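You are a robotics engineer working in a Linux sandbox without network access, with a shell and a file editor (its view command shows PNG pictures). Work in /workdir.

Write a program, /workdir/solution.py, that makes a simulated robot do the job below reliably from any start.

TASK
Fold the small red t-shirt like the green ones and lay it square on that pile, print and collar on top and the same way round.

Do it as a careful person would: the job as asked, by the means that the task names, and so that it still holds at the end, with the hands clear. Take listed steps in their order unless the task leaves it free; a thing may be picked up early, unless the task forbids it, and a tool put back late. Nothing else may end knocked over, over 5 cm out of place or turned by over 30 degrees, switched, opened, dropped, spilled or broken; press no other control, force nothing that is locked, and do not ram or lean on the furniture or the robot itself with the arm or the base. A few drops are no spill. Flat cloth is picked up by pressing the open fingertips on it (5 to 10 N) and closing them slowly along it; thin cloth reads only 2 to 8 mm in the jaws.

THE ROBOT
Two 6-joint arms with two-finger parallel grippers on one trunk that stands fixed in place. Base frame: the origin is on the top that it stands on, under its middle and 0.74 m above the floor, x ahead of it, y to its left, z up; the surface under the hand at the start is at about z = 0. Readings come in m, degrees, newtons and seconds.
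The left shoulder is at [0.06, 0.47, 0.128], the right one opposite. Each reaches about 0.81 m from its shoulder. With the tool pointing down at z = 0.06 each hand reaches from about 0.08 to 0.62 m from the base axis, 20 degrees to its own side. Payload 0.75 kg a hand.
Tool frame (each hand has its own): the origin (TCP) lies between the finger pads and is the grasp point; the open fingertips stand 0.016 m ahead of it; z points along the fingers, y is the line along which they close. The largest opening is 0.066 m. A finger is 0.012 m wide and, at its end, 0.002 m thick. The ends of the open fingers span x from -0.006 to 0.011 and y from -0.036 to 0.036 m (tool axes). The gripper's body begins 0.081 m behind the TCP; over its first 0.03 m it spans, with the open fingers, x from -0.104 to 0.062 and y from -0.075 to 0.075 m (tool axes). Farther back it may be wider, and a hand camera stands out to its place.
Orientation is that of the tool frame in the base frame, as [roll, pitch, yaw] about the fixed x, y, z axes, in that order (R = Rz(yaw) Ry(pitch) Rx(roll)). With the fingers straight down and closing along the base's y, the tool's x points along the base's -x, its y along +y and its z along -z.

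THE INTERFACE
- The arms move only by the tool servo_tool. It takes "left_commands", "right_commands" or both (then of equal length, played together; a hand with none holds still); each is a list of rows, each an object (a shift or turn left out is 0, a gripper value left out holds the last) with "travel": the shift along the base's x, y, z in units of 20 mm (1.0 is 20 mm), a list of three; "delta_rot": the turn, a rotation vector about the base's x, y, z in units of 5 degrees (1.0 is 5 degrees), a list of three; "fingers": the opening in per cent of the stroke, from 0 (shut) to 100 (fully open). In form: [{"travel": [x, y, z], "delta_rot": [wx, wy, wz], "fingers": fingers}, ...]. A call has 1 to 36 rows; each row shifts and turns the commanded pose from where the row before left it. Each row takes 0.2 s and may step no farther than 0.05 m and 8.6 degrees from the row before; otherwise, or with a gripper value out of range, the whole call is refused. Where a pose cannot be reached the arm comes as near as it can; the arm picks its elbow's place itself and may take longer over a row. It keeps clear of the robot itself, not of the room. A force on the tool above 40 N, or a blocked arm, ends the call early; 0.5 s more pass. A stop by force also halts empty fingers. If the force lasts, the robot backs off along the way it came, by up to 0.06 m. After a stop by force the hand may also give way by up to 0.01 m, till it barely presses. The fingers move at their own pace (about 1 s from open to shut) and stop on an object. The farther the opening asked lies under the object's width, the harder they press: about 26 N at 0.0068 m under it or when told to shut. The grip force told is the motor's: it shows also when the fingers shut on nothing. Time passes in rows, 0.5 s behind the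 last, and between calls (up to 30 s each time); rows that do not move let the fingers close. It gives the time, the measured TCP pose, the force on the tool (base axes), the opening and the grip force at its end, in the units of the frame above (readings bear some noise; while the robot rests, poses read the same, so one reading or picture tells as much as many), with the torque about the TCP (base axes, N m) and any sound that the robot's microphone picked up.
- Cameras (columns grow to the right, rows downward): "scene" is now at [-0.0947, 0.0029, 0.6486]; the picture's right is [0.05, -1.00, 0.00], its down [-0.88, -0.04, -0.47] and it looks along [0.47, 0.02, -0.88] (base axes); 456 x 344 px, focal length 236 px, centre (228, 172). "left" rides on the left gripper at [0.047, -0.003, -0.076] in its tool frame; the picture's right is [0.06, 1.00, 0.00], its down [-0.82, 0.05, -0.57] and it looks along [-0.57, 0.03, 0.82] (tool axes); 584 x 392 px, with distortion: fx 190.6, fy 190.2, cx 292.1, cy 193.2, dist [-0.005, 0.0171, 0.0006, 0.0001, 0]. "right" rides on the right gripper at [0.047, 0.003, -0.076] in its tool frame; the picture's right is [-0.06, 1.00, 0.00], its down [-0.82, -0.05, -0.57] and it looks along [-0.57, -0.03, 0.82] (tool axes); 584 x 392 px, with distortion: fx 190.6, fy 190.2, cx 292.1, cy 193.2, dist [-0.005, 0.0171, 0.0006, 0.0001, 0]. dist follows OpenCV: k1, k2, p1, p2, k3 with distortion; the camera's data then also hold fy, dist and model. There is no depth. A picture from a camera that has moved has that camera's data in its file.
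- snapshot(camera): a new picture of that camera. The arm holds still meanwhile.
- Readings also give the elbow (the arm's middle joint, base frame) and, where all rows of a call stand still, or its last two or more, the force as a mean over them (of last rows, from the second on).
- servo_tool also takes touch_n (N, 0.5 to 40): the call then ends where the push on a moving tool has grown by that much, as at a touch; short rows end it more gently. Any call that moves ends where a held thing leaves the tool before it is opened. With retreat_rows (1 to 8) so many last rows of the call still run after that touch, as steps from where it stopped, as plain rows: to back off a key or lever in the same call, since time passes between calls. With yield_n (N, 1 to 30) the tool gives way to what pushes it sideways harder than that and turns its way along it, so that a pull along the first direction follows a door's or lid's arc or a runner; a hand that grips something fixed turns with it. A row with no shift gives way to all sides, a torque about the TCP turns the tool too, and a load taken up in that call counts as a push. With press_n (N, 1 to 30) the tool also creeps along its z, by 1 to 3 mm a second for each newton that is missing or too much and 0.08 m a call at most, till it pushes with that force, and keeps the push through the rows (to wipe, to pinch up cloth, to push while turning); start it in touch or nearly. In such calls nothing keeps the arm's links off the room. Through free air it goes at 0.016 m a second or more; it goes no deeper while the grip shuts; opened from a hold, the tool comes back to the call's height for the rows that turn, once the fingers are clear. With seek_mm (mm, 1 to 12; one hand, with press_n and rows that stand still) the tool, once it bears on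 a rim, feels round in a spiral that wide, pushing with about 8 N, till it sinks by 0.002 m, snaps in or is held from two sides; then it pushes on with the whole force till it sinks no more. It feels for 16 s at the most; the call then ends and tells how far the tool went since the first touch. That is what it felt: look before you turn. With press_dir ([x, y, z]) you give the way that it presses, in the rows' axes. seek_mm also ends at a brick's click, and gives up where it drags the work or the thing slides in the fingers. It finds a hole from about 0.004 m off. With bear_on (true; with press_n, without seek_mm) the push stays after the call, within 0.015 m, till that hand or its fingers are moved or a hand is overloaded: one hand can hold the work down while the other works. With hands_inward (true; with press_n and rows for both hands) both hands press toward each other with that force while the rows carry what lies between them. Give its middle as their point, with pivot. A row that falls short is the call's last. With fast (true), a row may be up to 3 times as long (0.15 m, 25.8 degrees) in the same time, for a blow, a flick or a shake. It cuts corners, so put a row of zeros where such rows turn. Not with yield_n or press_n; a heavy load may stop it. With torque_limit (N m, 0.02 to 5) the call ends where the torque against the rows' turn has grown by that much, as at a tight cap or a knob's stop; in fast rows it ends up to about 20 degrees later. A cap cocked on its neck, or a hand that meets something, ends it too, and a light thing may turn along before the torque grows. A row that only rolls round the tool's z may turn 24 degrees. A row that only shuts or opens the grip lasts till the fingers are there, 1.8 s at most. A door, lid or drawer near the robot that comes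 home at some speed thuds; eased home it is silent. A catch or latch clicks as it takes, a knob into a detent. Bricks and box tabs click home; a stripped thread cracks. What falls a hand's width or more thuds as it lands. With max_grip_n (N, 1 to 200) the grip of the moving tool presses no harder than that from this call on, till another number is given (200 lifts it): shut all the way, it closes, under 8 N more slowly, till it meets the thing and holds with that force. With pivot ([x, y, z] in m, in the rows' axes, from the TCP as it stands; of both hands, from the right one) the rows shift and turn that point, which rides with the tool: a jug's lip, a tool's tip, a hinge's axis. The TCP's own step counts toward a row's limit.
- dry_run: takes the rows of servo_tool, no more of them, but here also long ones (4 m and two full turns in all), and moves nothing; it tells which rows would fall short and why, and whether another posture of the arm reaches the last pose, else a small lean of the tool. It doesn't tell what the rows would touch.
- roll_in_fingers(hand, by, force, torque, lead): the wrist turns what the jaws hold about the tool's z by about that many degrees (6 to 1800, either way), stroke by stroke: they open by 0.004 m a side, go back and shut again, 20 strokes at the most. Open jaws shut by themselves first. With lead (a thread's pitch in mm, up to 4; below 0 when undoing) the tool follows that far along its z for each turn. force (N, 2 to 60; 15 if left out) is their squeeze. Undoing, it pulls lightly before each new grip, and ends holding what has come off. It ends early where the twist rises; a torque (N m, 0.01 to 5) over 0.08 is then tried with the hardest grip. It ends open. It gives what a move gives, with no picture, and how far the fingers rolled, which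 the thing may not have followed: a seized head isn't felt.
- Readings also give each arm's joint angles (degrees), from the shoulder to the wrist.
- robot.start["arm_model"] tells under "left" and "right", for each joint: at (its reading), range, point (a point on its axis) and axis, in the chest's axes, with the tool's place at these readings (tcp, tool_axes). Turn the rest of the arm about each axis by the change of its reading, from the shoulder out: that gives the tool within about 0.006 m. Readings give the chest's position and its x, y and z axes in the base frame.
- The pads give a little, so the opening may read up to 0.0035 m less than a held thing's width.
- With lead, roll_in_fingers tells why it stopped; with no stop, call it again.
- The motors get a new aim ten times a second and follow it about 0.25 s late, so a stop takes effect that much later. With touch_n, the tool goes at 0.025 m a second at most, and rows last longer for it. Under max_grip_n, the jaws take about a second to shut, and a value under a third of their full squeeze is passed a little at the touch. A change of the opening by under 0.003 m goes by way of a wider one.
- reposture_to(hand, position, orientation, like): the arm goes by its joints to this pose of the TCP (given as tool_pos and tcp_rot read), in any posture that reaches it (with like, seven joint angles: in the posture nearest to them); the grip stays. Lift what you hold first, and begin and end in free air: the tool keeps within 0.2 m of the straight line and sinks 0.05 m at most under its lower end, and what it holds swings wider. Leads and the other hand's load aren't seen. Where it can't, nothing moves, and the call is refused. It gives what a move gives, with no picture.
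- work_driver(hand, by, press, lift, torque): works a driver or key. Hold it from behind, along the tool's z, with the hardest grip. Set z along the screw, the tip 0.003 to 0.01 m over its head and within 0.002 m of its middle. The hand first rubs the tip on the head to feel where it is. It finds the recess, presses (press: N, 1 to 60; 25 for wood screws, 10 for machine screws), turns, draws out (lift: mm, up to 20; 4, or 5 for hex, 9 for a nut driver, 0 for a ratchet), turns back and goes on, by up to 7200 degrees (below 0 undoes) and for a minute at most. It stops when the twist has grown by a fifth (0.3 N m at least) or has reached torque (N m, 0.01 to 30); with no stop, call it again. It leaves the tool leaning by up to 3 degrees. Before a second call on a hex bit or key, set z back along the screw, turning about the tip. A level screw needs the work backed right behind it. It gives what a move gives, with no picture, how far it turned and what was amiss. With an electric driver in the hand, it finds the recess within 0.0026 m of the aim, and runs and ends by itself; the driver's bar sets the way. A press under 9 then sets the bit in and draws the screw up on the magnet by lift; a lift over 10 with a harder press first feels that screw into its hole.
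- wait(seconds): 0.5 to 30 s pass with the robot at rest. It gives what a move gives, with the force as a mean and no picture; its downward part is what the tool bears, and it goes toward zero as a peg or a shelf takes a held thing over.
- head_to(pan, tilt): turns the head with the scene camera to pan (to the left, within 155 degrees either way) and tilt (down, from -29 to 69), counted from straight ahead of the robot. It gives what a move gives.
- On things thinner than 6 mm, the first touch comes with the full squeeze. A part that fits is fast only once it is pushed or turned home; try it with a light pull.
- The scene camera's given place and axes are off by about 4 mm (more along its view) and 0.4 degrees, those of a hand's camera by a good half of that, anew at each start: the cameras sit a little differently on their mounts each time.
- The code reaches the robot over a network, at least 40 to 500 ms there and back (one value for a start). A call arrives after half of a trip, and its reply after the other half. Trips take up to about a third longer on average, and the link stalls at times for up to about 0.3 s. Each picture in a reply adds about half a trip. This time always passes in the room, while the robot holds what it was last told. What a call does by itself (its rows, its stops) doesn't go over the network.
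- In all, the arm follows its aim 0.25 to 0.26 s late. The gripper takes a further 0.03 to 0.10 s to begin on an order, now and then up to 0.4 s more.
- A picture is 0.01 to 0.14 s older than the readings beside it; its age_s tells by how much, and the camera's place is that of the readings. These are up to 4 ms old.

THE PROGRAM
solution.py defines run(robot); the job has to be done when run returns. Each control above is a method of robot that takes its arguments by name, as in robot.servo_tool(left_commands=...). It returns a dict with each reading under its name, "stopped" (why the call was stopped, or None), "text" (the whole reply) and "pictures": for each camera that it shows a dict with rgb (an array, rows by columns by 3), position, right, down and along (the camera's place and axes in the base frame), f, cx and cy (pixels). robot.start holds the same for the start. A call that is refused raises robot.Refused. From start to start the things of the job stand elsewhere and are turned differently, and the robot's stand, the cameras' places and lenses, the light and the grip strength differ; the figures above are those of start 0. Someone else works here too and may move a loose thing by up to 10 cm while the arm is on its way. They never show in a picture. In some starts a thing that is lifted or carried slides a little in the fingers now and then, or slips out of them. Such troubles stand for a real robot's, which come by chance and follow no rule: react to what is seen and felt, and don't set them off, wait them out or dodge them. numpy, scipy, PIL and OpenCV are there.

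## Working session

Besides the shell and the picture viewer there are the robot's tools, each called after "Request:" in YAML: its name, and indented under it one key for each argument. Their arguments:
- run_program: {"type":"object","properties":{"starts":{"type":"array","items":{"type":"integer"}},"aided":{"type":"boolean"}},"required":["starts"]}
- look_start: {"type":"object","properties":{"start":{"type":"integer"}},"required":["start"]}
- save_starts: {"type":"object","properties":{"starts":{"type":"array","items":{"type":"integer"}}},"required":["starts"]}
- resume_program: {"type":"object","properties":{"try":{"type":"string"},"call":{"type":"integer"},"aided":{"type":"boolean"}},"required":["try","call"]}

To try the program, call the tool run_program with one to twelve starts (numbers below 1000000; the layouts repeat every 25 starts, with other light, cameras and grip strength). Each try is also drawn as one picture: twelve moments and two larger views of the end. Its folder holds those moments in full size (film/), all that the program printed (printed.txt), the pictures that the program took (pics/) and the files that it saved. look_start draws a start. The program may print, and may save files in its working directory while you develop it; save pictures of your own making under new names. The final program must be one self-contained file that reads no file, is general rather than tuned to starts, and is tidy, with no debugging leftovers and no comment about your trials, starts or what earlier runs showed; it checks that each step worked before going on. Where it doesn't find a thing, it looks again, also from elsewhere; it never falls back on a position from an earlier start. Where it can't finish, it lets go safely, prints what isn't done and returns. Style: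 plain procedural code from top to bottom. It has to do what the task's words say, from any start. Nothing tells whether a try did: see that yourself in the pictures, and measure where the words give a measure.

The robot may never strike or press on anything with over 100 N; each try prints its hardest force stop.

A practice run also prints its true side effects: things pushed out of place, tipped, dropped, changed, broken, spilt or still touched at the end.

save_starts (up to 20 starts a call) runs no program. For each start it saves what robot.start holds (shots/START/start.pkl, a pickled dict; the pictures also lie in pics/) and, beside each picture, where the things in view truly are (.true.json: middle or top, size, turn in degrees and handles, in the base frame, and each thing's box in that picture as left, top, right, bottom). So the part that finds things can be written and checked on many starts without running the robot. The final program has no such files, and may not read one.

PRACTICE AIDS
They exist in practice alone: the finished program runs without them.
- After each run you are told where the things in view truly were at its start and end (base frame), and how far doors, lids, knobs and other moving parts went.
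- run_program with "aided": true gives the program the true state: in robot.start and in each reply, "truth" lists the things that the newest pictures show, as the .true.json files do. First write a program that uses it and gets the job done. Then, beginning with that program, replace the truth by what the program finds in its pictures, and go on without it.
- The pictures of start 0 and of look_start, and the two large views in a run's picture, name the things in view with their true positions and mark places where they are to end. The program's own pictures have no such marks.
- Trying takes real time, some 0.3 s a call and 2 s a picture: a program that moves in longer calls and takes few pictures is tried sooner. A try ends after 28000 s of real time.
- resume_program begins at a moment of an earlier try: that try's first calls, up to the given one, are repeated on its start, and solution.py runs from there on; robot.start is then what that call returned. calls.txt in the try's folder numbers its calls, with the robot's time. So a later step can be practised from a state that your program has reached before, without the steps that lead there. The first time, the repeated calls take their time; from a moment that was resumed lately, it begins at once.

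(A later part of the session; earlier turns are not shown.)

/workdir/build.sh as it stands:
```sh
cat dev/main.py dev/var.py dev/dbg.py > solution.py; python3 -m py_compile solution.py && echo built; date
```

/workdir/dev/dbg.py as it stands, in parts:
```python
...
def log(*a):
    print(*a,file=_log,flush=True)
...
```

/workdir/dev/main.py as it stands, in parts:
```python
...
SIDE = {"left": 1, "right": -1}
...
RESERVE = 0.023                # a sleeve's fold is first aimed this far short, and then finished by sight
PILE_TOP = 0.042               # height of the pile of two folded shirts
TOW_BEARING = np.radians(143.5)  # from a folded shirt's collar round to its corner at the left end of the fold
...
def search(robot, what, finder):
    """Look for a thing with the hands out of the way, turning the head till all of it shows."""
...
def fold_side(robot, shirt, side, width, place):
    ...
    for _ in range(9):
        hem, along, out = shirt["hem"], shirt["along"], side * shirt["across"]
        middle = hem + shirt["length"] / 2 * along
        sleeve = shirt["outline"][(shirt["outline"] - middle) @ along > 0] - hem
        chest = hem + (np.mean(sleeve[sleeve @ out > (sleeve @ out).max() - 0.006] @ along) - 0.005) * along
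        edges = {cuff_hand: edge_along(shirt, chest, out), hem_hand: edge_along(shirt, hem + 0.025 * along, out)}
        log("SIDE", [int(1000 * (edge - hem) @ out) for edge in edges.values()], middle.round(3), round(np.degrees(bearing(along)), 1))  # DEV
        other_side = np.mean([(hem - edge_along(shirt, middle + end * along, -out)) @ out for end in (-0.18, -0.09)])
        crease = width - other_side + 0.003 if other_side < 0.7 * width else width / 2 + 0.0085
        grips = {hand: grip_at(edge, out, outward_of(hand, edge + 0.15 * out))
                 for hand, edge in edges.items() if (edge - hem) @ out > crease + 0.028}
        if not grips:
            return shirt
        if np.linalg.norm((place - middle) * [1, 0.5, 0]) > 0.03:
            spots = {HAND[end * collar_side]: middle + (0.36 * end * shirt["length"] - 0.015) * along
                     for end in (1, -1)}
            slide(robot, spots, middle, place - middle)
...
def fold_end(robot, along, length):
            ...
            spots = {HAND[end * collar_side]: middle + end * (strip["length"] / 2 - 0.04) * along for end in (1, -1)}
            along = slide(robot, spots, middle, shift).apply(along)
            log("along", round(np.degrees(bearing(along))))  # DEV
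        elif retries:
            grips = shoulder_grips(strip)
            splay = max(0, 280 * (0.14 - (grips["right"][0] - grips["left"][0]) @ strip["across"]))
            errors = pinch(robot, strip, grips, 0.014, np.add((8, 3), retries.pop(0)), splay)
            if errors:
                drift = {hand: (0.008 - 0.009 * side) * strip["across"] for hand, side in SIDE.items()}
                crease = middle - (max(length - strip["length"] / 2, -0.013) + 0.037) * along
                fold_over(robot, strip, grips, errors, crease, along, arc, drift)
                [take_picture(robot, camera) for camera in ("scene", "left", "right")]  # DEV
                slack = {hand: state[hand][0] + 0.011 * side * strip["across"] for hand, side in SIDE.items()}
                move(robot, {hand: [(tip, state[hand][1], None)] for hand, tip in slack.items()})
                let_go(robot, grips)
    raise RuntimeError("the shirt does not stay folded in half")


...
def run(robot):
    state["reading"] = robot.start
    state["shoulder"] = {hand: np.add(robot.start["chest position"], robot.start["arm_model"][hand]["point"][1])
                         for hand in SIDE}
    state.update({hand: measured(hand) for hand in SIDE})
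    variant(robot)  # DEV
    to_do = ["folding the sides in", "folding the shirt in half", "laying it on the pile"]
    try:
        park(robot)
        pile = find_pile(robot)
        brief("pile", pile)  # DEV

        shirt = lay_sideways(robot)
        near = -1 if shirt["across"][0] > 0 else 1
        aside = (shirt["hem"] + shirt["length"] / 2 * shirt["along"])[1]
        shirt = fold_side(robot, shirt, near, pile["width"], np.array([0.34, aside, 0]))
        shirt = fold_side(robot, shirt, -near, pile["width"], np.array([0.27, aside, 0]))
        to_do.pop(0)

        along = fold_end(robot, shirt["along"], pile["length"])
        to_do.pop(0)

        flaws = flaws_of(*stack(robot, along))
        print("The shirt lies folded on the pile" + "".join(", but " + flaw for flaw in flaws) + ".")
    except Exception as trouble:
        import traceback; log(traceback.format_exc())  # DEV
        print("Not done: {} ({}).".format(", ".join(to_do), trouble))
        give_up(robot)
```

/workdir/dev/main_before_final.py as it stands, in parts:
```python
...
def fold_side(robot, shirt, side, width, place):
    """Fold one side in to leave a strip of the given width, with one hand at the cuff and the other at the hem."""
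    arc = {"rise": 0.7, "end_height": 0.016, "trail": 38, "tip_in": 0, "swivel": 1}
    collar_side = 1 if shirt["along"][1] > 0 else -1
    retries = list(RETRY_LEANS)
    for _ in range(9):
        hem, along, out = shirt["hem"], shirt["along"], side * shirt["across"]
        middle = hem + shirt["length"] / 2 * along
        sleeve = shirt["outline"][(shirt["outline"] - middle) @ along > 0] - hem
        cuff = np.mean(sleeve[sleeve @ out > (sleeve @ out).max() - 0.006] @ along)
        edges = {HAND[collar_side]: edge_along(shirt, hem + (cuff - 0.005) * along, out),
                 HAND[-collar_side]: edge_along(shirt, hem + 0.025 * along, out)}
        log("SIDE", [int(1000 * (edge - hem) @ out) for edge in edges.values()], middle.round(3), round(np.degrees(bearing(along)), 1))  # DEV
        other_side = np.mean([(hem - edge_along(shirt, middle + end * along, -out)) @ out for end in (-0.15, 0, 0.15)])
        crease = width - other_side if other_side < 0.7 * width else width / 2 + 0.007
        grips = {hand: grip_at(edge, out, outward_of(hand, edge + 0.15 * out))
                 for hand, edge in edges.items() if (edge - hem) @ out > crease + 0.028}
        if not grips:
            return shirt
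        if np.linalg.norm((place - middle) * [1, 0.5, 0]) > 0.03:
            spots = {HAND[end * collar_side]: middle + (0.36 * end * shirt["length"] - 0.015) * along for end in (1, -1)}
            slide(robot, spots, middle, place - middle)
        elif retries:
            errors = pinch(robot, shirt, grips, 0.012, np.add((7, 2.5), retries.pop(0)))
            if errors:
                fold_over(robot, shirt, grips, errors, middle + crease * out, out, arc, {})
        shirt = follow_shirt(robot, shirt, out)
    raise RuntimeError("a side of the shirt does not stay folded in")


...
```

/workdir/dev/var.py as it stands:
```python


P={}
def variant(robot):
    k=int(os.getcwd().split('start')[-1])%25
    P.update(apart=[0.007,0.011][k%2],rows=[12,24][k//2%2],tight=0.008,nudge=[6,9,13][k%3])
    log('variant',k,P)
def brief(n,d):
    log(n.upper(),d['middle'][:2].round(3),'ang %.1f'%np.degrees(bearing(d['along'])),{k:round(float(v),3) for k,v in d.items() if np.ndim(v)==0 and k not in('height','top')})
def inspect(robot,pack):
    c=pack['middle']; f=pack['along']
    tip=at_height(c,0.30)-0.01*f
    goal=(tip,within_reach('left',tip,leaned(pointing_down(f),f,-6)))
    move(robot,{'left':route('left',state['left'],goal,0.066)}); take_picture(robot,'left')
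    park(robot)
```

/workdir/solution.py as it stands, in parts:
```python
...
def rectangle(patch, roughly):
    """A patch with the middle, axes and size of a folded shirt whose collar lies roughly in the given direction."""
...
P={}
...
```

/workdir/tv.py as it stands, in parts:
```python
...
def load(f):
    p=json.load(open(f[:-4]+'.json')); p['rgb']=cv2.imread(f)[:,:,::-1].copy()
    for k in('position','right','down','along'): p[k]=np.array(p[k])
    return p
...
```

Request:
run_program:
  starts: [343,1001]
  aided: true

```text
start 343: the program ran to its end; ended at 12 s after 10 calls; force stops 0; side effects: none; picture: runs/044_start343/film.png
truly, at the start (base frame, m): small red t-shirt middle [0.44, -0.052, 0.002], its own corners (two of the hem, then the upper outer ends) [[0.253, -0.267, 0.002], [0.177, 0.058, 0.002], [0.494, 0.22, 0.003], [0.609, -0.271, 0.003]], the middle of its top edge [0.637, -0.005, 0.002], 100% lying open; folded green t-shirt middle [0.348, 0.438, 0.031], turned -93.0 degrees; folded green t-shirt middle [0.358, 0.437, 0.01], turned -96.0 degrees
truly, at the end (base frame, m): small red t-shirt middle [0.44, -0.052, 0.002], its own corners (two of the hem, then the upper outer ends) [[0.253, -0.267, 0.002], [0.177, 0.058, 0.002], [0.494, 0.22, 0.003], [0.609, -0.271, 0.003]], the middle of its top edge [0.637, -0.005, 0.002], 100% lying open; folded green t-shirt middle [0.348, 0.438, 0.031], turned -93.0 degrees; folded green t-shirt middle [0.358, 0.437, 0.01], turned -96.0 degrees; blue work shorts middle [0.325, -0.528, 0.027], its own corners (two of the hem, then the upper outer ends) [[0.363, -0.485, 0.002], [0.236, -0.49, 0.001], [0.295, -0.488, 0.013], [0.325, -0.439, 0.001]], the middle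 of its top edge [0.184, -0.504, 0.034], 24% lying open; brown sample box right back ear middle [0.352, 0.679, 0.002], turned to 0.0 degrees (shut 90.0, open 0.0); brown sample box right lid wing middle [0.449, 0.689, 0.002], turned to 0.0 degrees (shut 90.0, open 0.0); brown sample box right side middle [0.253, 0.679, 0.002], turned to 0.0 degrees (shut 90.0, open 0.0)
truly, parts that move: brown sample box right back ear turns from 90 (shut) to 0 (open) degrees: 0 at the start, 0 to 0 on the way, 0 at the end; brown sample box right lid wing turns from 90 (shut) to 0 (open) degrees: 0 at the start, 0 to 0 on the way, 0 at the end; brown sample box right side turns from 90 (shut) to 0 (open) degrees: 0 at the start, 0 to 0 on the way, 0 at the end; brown sample box right front ear turns from 90 (shut) to 0 (open) degrees: -0 at the start, -0 to -0 on the way, -0 at the end

start 1001: the program ran to its end; ended at 12 s after 10 calls; force stops 0; side effects: none; picture: runs/044_start1001/film.png
truly, at the start (base frame, m): small red t-shirt middle [0.382, -0.046, 0.002], its own corners (two of the hem, then the upper outer ends) [[0.13, -0.18, 0.002], [0.175, 0.15, 0.002], [0.53, 0.189, 0.003], [0.462, -0.311, 0.003]], the middle of its top edge [0.583, -0.073, 0.002], 100% lying open; folded green t-shirt middle [0.315, 0.426, 0.031], turned -99.0 degrees; folded green t-shirt middle [0.324, 0.423, 0.01], turned -102.0 degrees
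truly, at the end (base frame, m): small red t-shirt middle [0.382, -0.046, 0.002], its own corners (two of the hem, then the upper outer ends) [[0.13, -0.18, 0.002], [0.175, 0.15, 0.002], [0.53, 0.189, 0.003], [0.462, -0.311, 0.003]], the middle of its top edge [0.583, -0.073, 0.002], 100% lying open; folded green t-shirt middle [0.315, 0.426, 0.031], turned -99.0 degrees; folded green t-shirt middle [0.324, 0.423, 0.01], turned -102.0 degrees; blue work shorts middle [0.325, -0.528, 0.027], its own corners (two of the hem, then the upper outer ends) [[0.363, -0.485, 0.002], [0.236, -0.49, 0.001], [0.295, -0.488, 0.013], [0.325, -0.439, 0.001]], the middle of its top edge [0.184, -0.504, 0.034], 24% lying open; brown sample box right back ear middle [0.352, 0.679, 0.002], turned to 0.0 degrees (shut 90.0, open 0.0); brown sample box right lid wing middle [0.449, 0.689, 0.002], turned to 0.0 degrees (shut 90.0, open 0.0); brown sample box right side middle [0.253, 0.679, 0.002], turned to 0.0 degrees (shut 90.0, open 0.0)
truly, parts that move: brown sample box right lid wing turns from 90 (shut) to 0 (open) degrees: 0 at the start, 0 to 0 on the way, 0 at the end; brown sample box right back ear turns from 90 (shut) to 0 (open) degrees: 0 at the start, 0 to 0 on the way, 0 at the end; brown sample box right side turns from 90 (shut) to 0 (open) degrees: 0 at the start, 0 to 0 on the way, 0 at the end; brown sample box right front ear turns from 90 (shut) to 0 (open) degrees: -0 at the start, -0 to -0 on the way, -0 at the end
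```

```bash
cd /workdir && cp dev/final_041.py solution.py; python3 - <<'E'
import pickle,cv2,numpy as np
ims=[]
for run,z,name in (('044',0.038,'green'),('043',0.055,'red')):
  row=[]
  for s in (343,1001):
    R=pickle.load(open(f'runs/{run}_start{s}/rec.pkl','rb')); r=[r for r in R if r[1]=='left'][-1]; p=r[2]
    g=[t for t in R[0][4] if 'green' in t['name']][0]; c=np.array([*g['centre'][:2],z]); y=np.radians(g['yaw']+90)
    ga=np.array([np.cos(y),np.sin(y),0]); gc=np.cross([0,0,1],ga)
    K=np.array([[p['f'],0,p['cx']],[0,p['fy'],p['cy']],[0,0,1]]); M=np.array([p['right'],p['down'],p['along']]); o=np.array(p['position'])
    t=np.linspace(.16,-.16,640); P=(c+t[:,None,None]*ga+t[None,:,None]*gc-o)@M.T
    uv=(P[...,:2]/P[...,2:]*p['f']+K[:2,2]).astype(np.float32); i=cv2.remap(p['rgb'],uv,None,cv2.INTER_CUBIC)[:,:,::-1].copy()
    cv2.rectangle(i,(320-189,320-229),(320+189,320+229),(255,255,255),1); row.append(i); print(o)
  ims.append(np.hstack(row))
cv2.imwrite('pics/m.png',np.vstack(ims))
E
```

```text
[0.2999 0.4422 0.3915]
[0.2656 0.4437 0.3932]
[0.3    0.445  0.3918]
[0.2628 0.4407 0.3933]
```

View /workdir/pics/m.png

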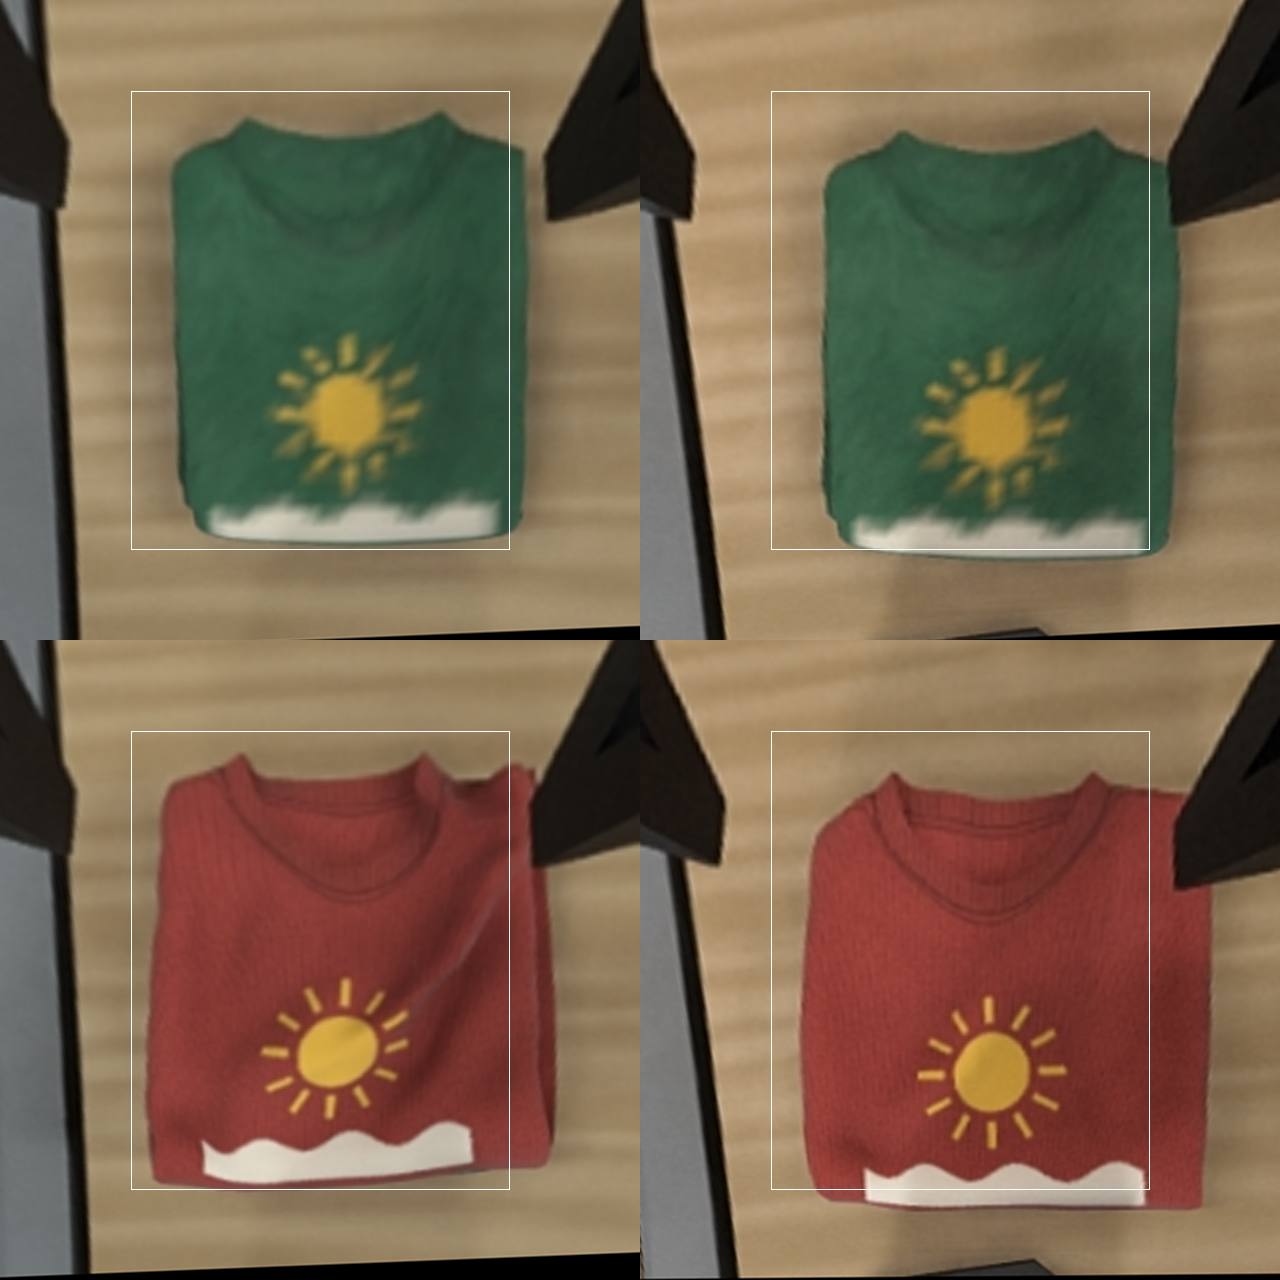

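```bash
cd /workdir && python3 - <<'E'
import re,glob,numpy as np
rows=[]
for d in sorted(glob.glob('runs/043_start*')+glob.glob('runs/040_start*')):
    L=open(d+'/log.txt').read()
    g=re.search(r"PILE \[(.*?)\] ang (\S+) .*?'length': ([\d.]+), 'width': ([\d.]+)",L)
    f=re.search(r"FLAT .*?ang (\S+).*?'length': ([\d.]+), 'span': ([\d.]+)",L)
    st=re.findall(r"STRIP .*?'length': ([\d.]+), 'width': ([\d.]+)",L)
    pk=re.findall(r"PACK .*?'length': ([\d.]+), 'width': ([\d.]+)",L)
    print(d[5:].ljust(14),g[1].ljust(12),g[2].rjust(6),g[3],g[4],'| flat',f[1],f[2],f[3],'| strip',[s[1] for s in st],'| pack',[p[1] for p in pk])
E
ls shots | wc -l
```

```text
040_start313   0.342 0.393    13.6 0.21 0.175 | flat -92.5 0.438 0.503 | strip ['0.182', '0.178', '0.204'] | pack ['0.205', '0.201']
040_start319   0.394 0.436   -13.3 0.211 0.18 | flat 93.5 0.445 0.513 | strip ['0.187', '0.182', '0.195'] | pack ['0.194', '0.191']
040_start321   0.314 0.485    17.3 0.21 0.176 | flat 90.0 0.437 0.506 | strip ['0.187', '0.184', '0.19'] | pack ['0.189', '0.19']
040_start324   0.35  0.509   -18.2 0.21 0.181 | flat 94.0 0.444 0.512 | strip ['0.191', '0.185', '0.201'] | pack ['0.2', '0.207']
040_start339   0.325 0.517    -4.6 0.214 0.179 | flat 91.5 0.445 0.51 | strip ['0.193', '0.188', '0.196'] | pack ['0.198', '0.198']
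040_start340   0.377 0.41     17.3 0.21 0.179 | flat -93.5 0.446 0.511 | strip ['0.189', '0.181', '0.202'] | pack ['0.201', '0.199']
040_start341   0.408 0.473   -11.1 0.207 0.177 | flat 90.5 0.438 0.504 | strip ['0.189', '0.184', '0.194'] | pack ['0.193', '0.193']
040_start342   0.417 0.377   -25.1 0.208 0.176 | flat -94.5 0.441 0.508 | strip ['0.187', '0.185', '0.205'] | pack ['0.206', '0.204']
040_start343   0.343 0.442    -3.7 0.212 0.177 | flat 91.5 0.44 0.504 | strip ['0.192', '0.188', '0.205'] | pack ['0.207', '0.207']
040_start345   0.316 0.445     8.4 0.212 0.177 | flat 93.5 0.441 0.507 | strip ['0.185', '0.179', '0.191'] | pack ['0.19', '0.184']
040_start347   0.29  0.621    18.5 0.207 0.175 | flat 92.5 0.437 0.503 | strip ['0.187', '0.185', '0.195'] | pack ['0.195', '0.193']
040_start348   0.367 0.422    16.2 0.209 0.176 | flat -93.0 0.445 0.511 | strip ['0.187', '0.181', '0.194'] | pack ['0.194', '0.19']
043_start1001  0.309 0.44     -9.6 0.211 0.178 | flat -91.0 0.442 0.504 | strip ['0.188', '0.185', '0.198'] | pack ['0.197', '0.199']
043_start1004  0.265 0.648   -13.2 0.214 0.182 | flat 86.5 0.441 0.509 | strip ['0.19', '0.189', '0.202'] | pack ['0.2', '0.198']
043_start1007  0.292 0.648     1.7 0.211 0.181 | flat 91.0 0.439 0.504 | strip ['0.189', '0.186', '0.203'] | pack ['0.202', '0.207']
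043_start1010  0.368 0.449     6.8 0.21 0.176 | flat -89.0 0.445 0.512 | strip ['0.181', '0.18', '0.185'] | pack ['0.183', '0.184']
043_start18    0.352 0.443    -4.3 0.212 0.179 | flat 91.5 0.446 0.51 | strip ['0.193', '0.189', '0.201'] | pack ['0.2', '0.197']
043_start19    0.383 0.43    -13.2 0.207 0.178 | flat 93.5 0.443 0.511 | strip ['0.186', '0.179', '0.189'] | pack ['0.189', '0.189']
043_start20    0.315 0.446     9.5 0.212 0.176 | flat 92.5 0.444 0.515 | strip ['0.181', '0.173', '0.181'] | pack ['0.181', '0.181']
043_start24    0.343 0.516   -17.9 0.215 0.182 | flat 94.0 0.449 0.52 | strip ['0.191', '0.183', '0.197'] | pack ['0.196', '0.199']
043_start313   0.343 0.393    13.6 0.21 0.175 | flat -92.5 0.44 0.505 | strip ['0.184', '0.179', '0.189'] | pack ['0.188', '0.187']
043_start340   0.377 0.41     17.1 0.209 0.179 | flat -93.0 0.445 0.511 | strip ['0.181', '0.174', '0.189'] | pack ['0.186', '0.191']
043_start342   0.417 0.377   -25.1 0.208 0.176 | flat -94.5 0.442 0.508 | strip ['0.181', '0.177', '0.187'] | pack ['0.189', '0.192']
043_start343   0.343 0.442    -3.7 0.212 0.177 | flat 91.5 0.438 0.504 | strip ['0.19', '0.185', '0.193'] | pack ['0.196', '0.194']
13
```

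```bash
cd /workdir && python3 lg.py 043_18 043_19 043_20 043_24 043_313 043_340 043_342 043_343 043_1001 043_1004 043_1007 043_1010
```

```text
(no output)
```

View /workdir/pics/m.png

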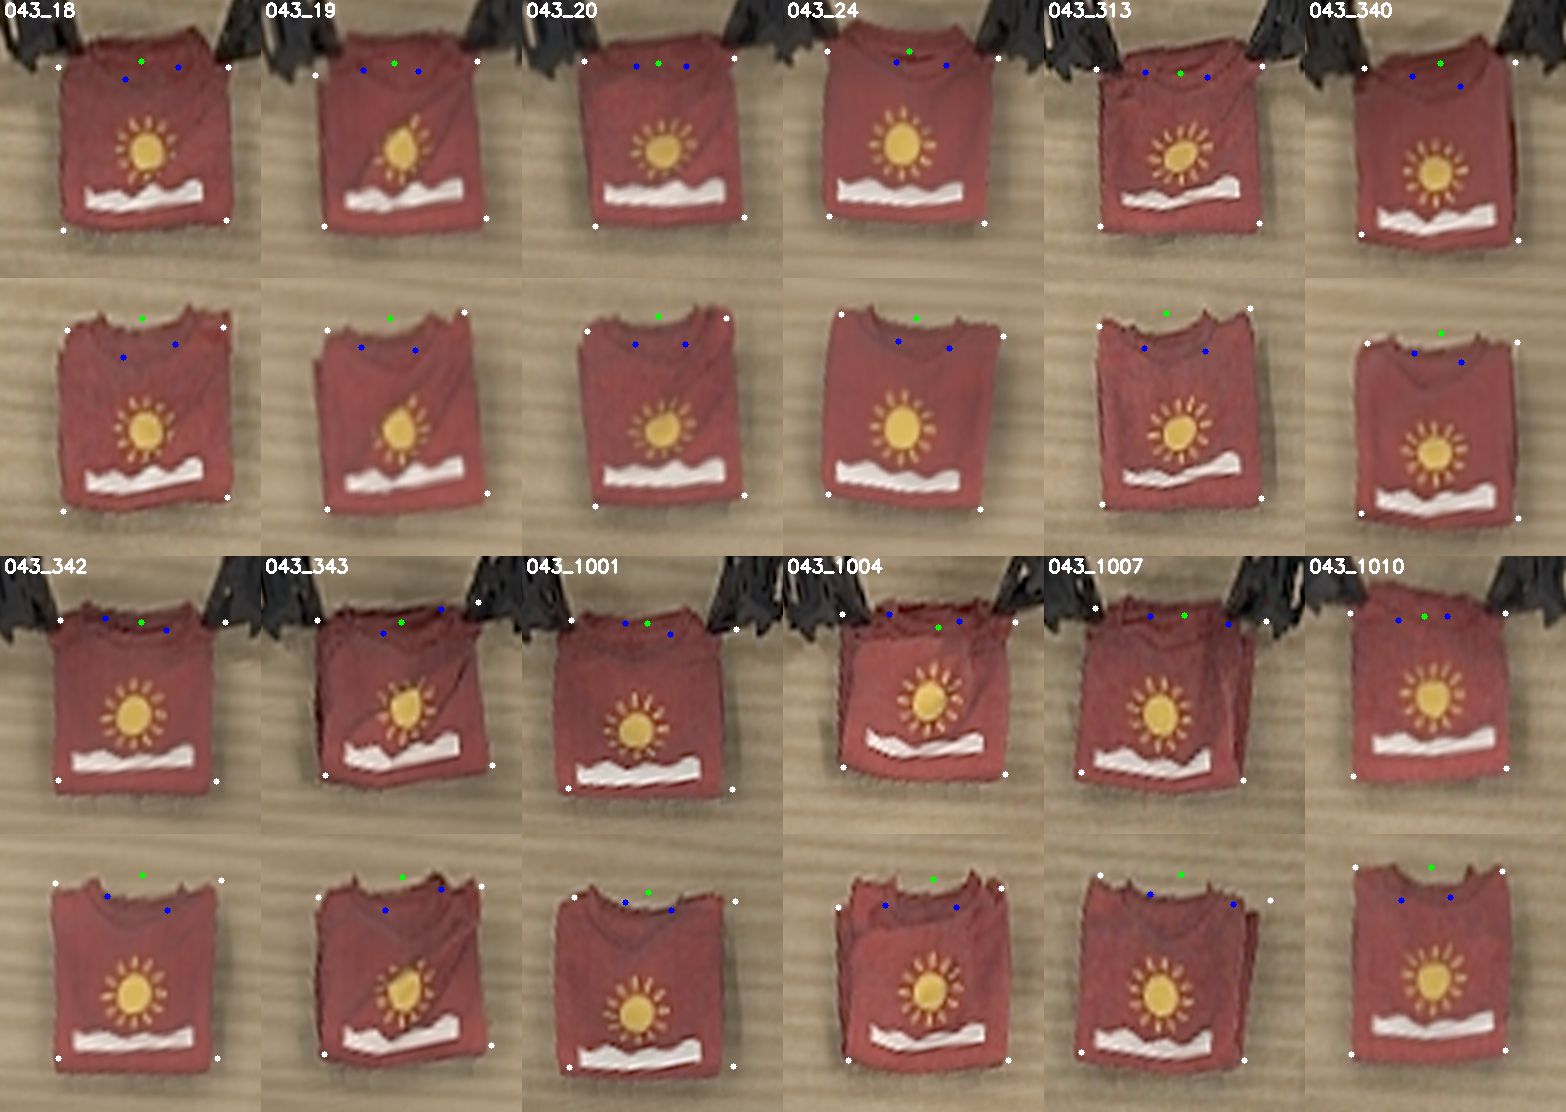

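```bash
cd /workdir && python3 - <<'E'
s=open('dev/main.py').read()
def rep(a,b):
    global s
    assert s.count(a)==1,a
    s=s.replace(a,b)
rep('''PILE_TOP = 0.042 ''','''SPREAD = 0.007                 # the shirt widens by about this much as it is folded in half
PILE_TOP = 0.042 ''')
rep('width / 2 + 0.0085','width / 2 + 0.007')
rep('near, pile["width"], np.array([0.34','near, pile["width"] - SPREAD, np.array([0.34')
rep('-near, pile["width"], np.array([0.27','-near, pile["width"] - SPREAD, np.array([0.27')
rep('''                drift = {hand: (0.008 - 0.009 * side) * strip["across"] for hand, side in SIDE.items()}
''','''                drift = {"left": -0.002 * along, "right": 0.002 * along + 0.017 * strip["across"]}
''')
rep('0.011 * side * strip','0.008 * side * strip')
open('dev/main.py','w').write(s)
E
sh build.sh
```

```text
built
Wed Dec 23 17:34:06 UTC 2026
```

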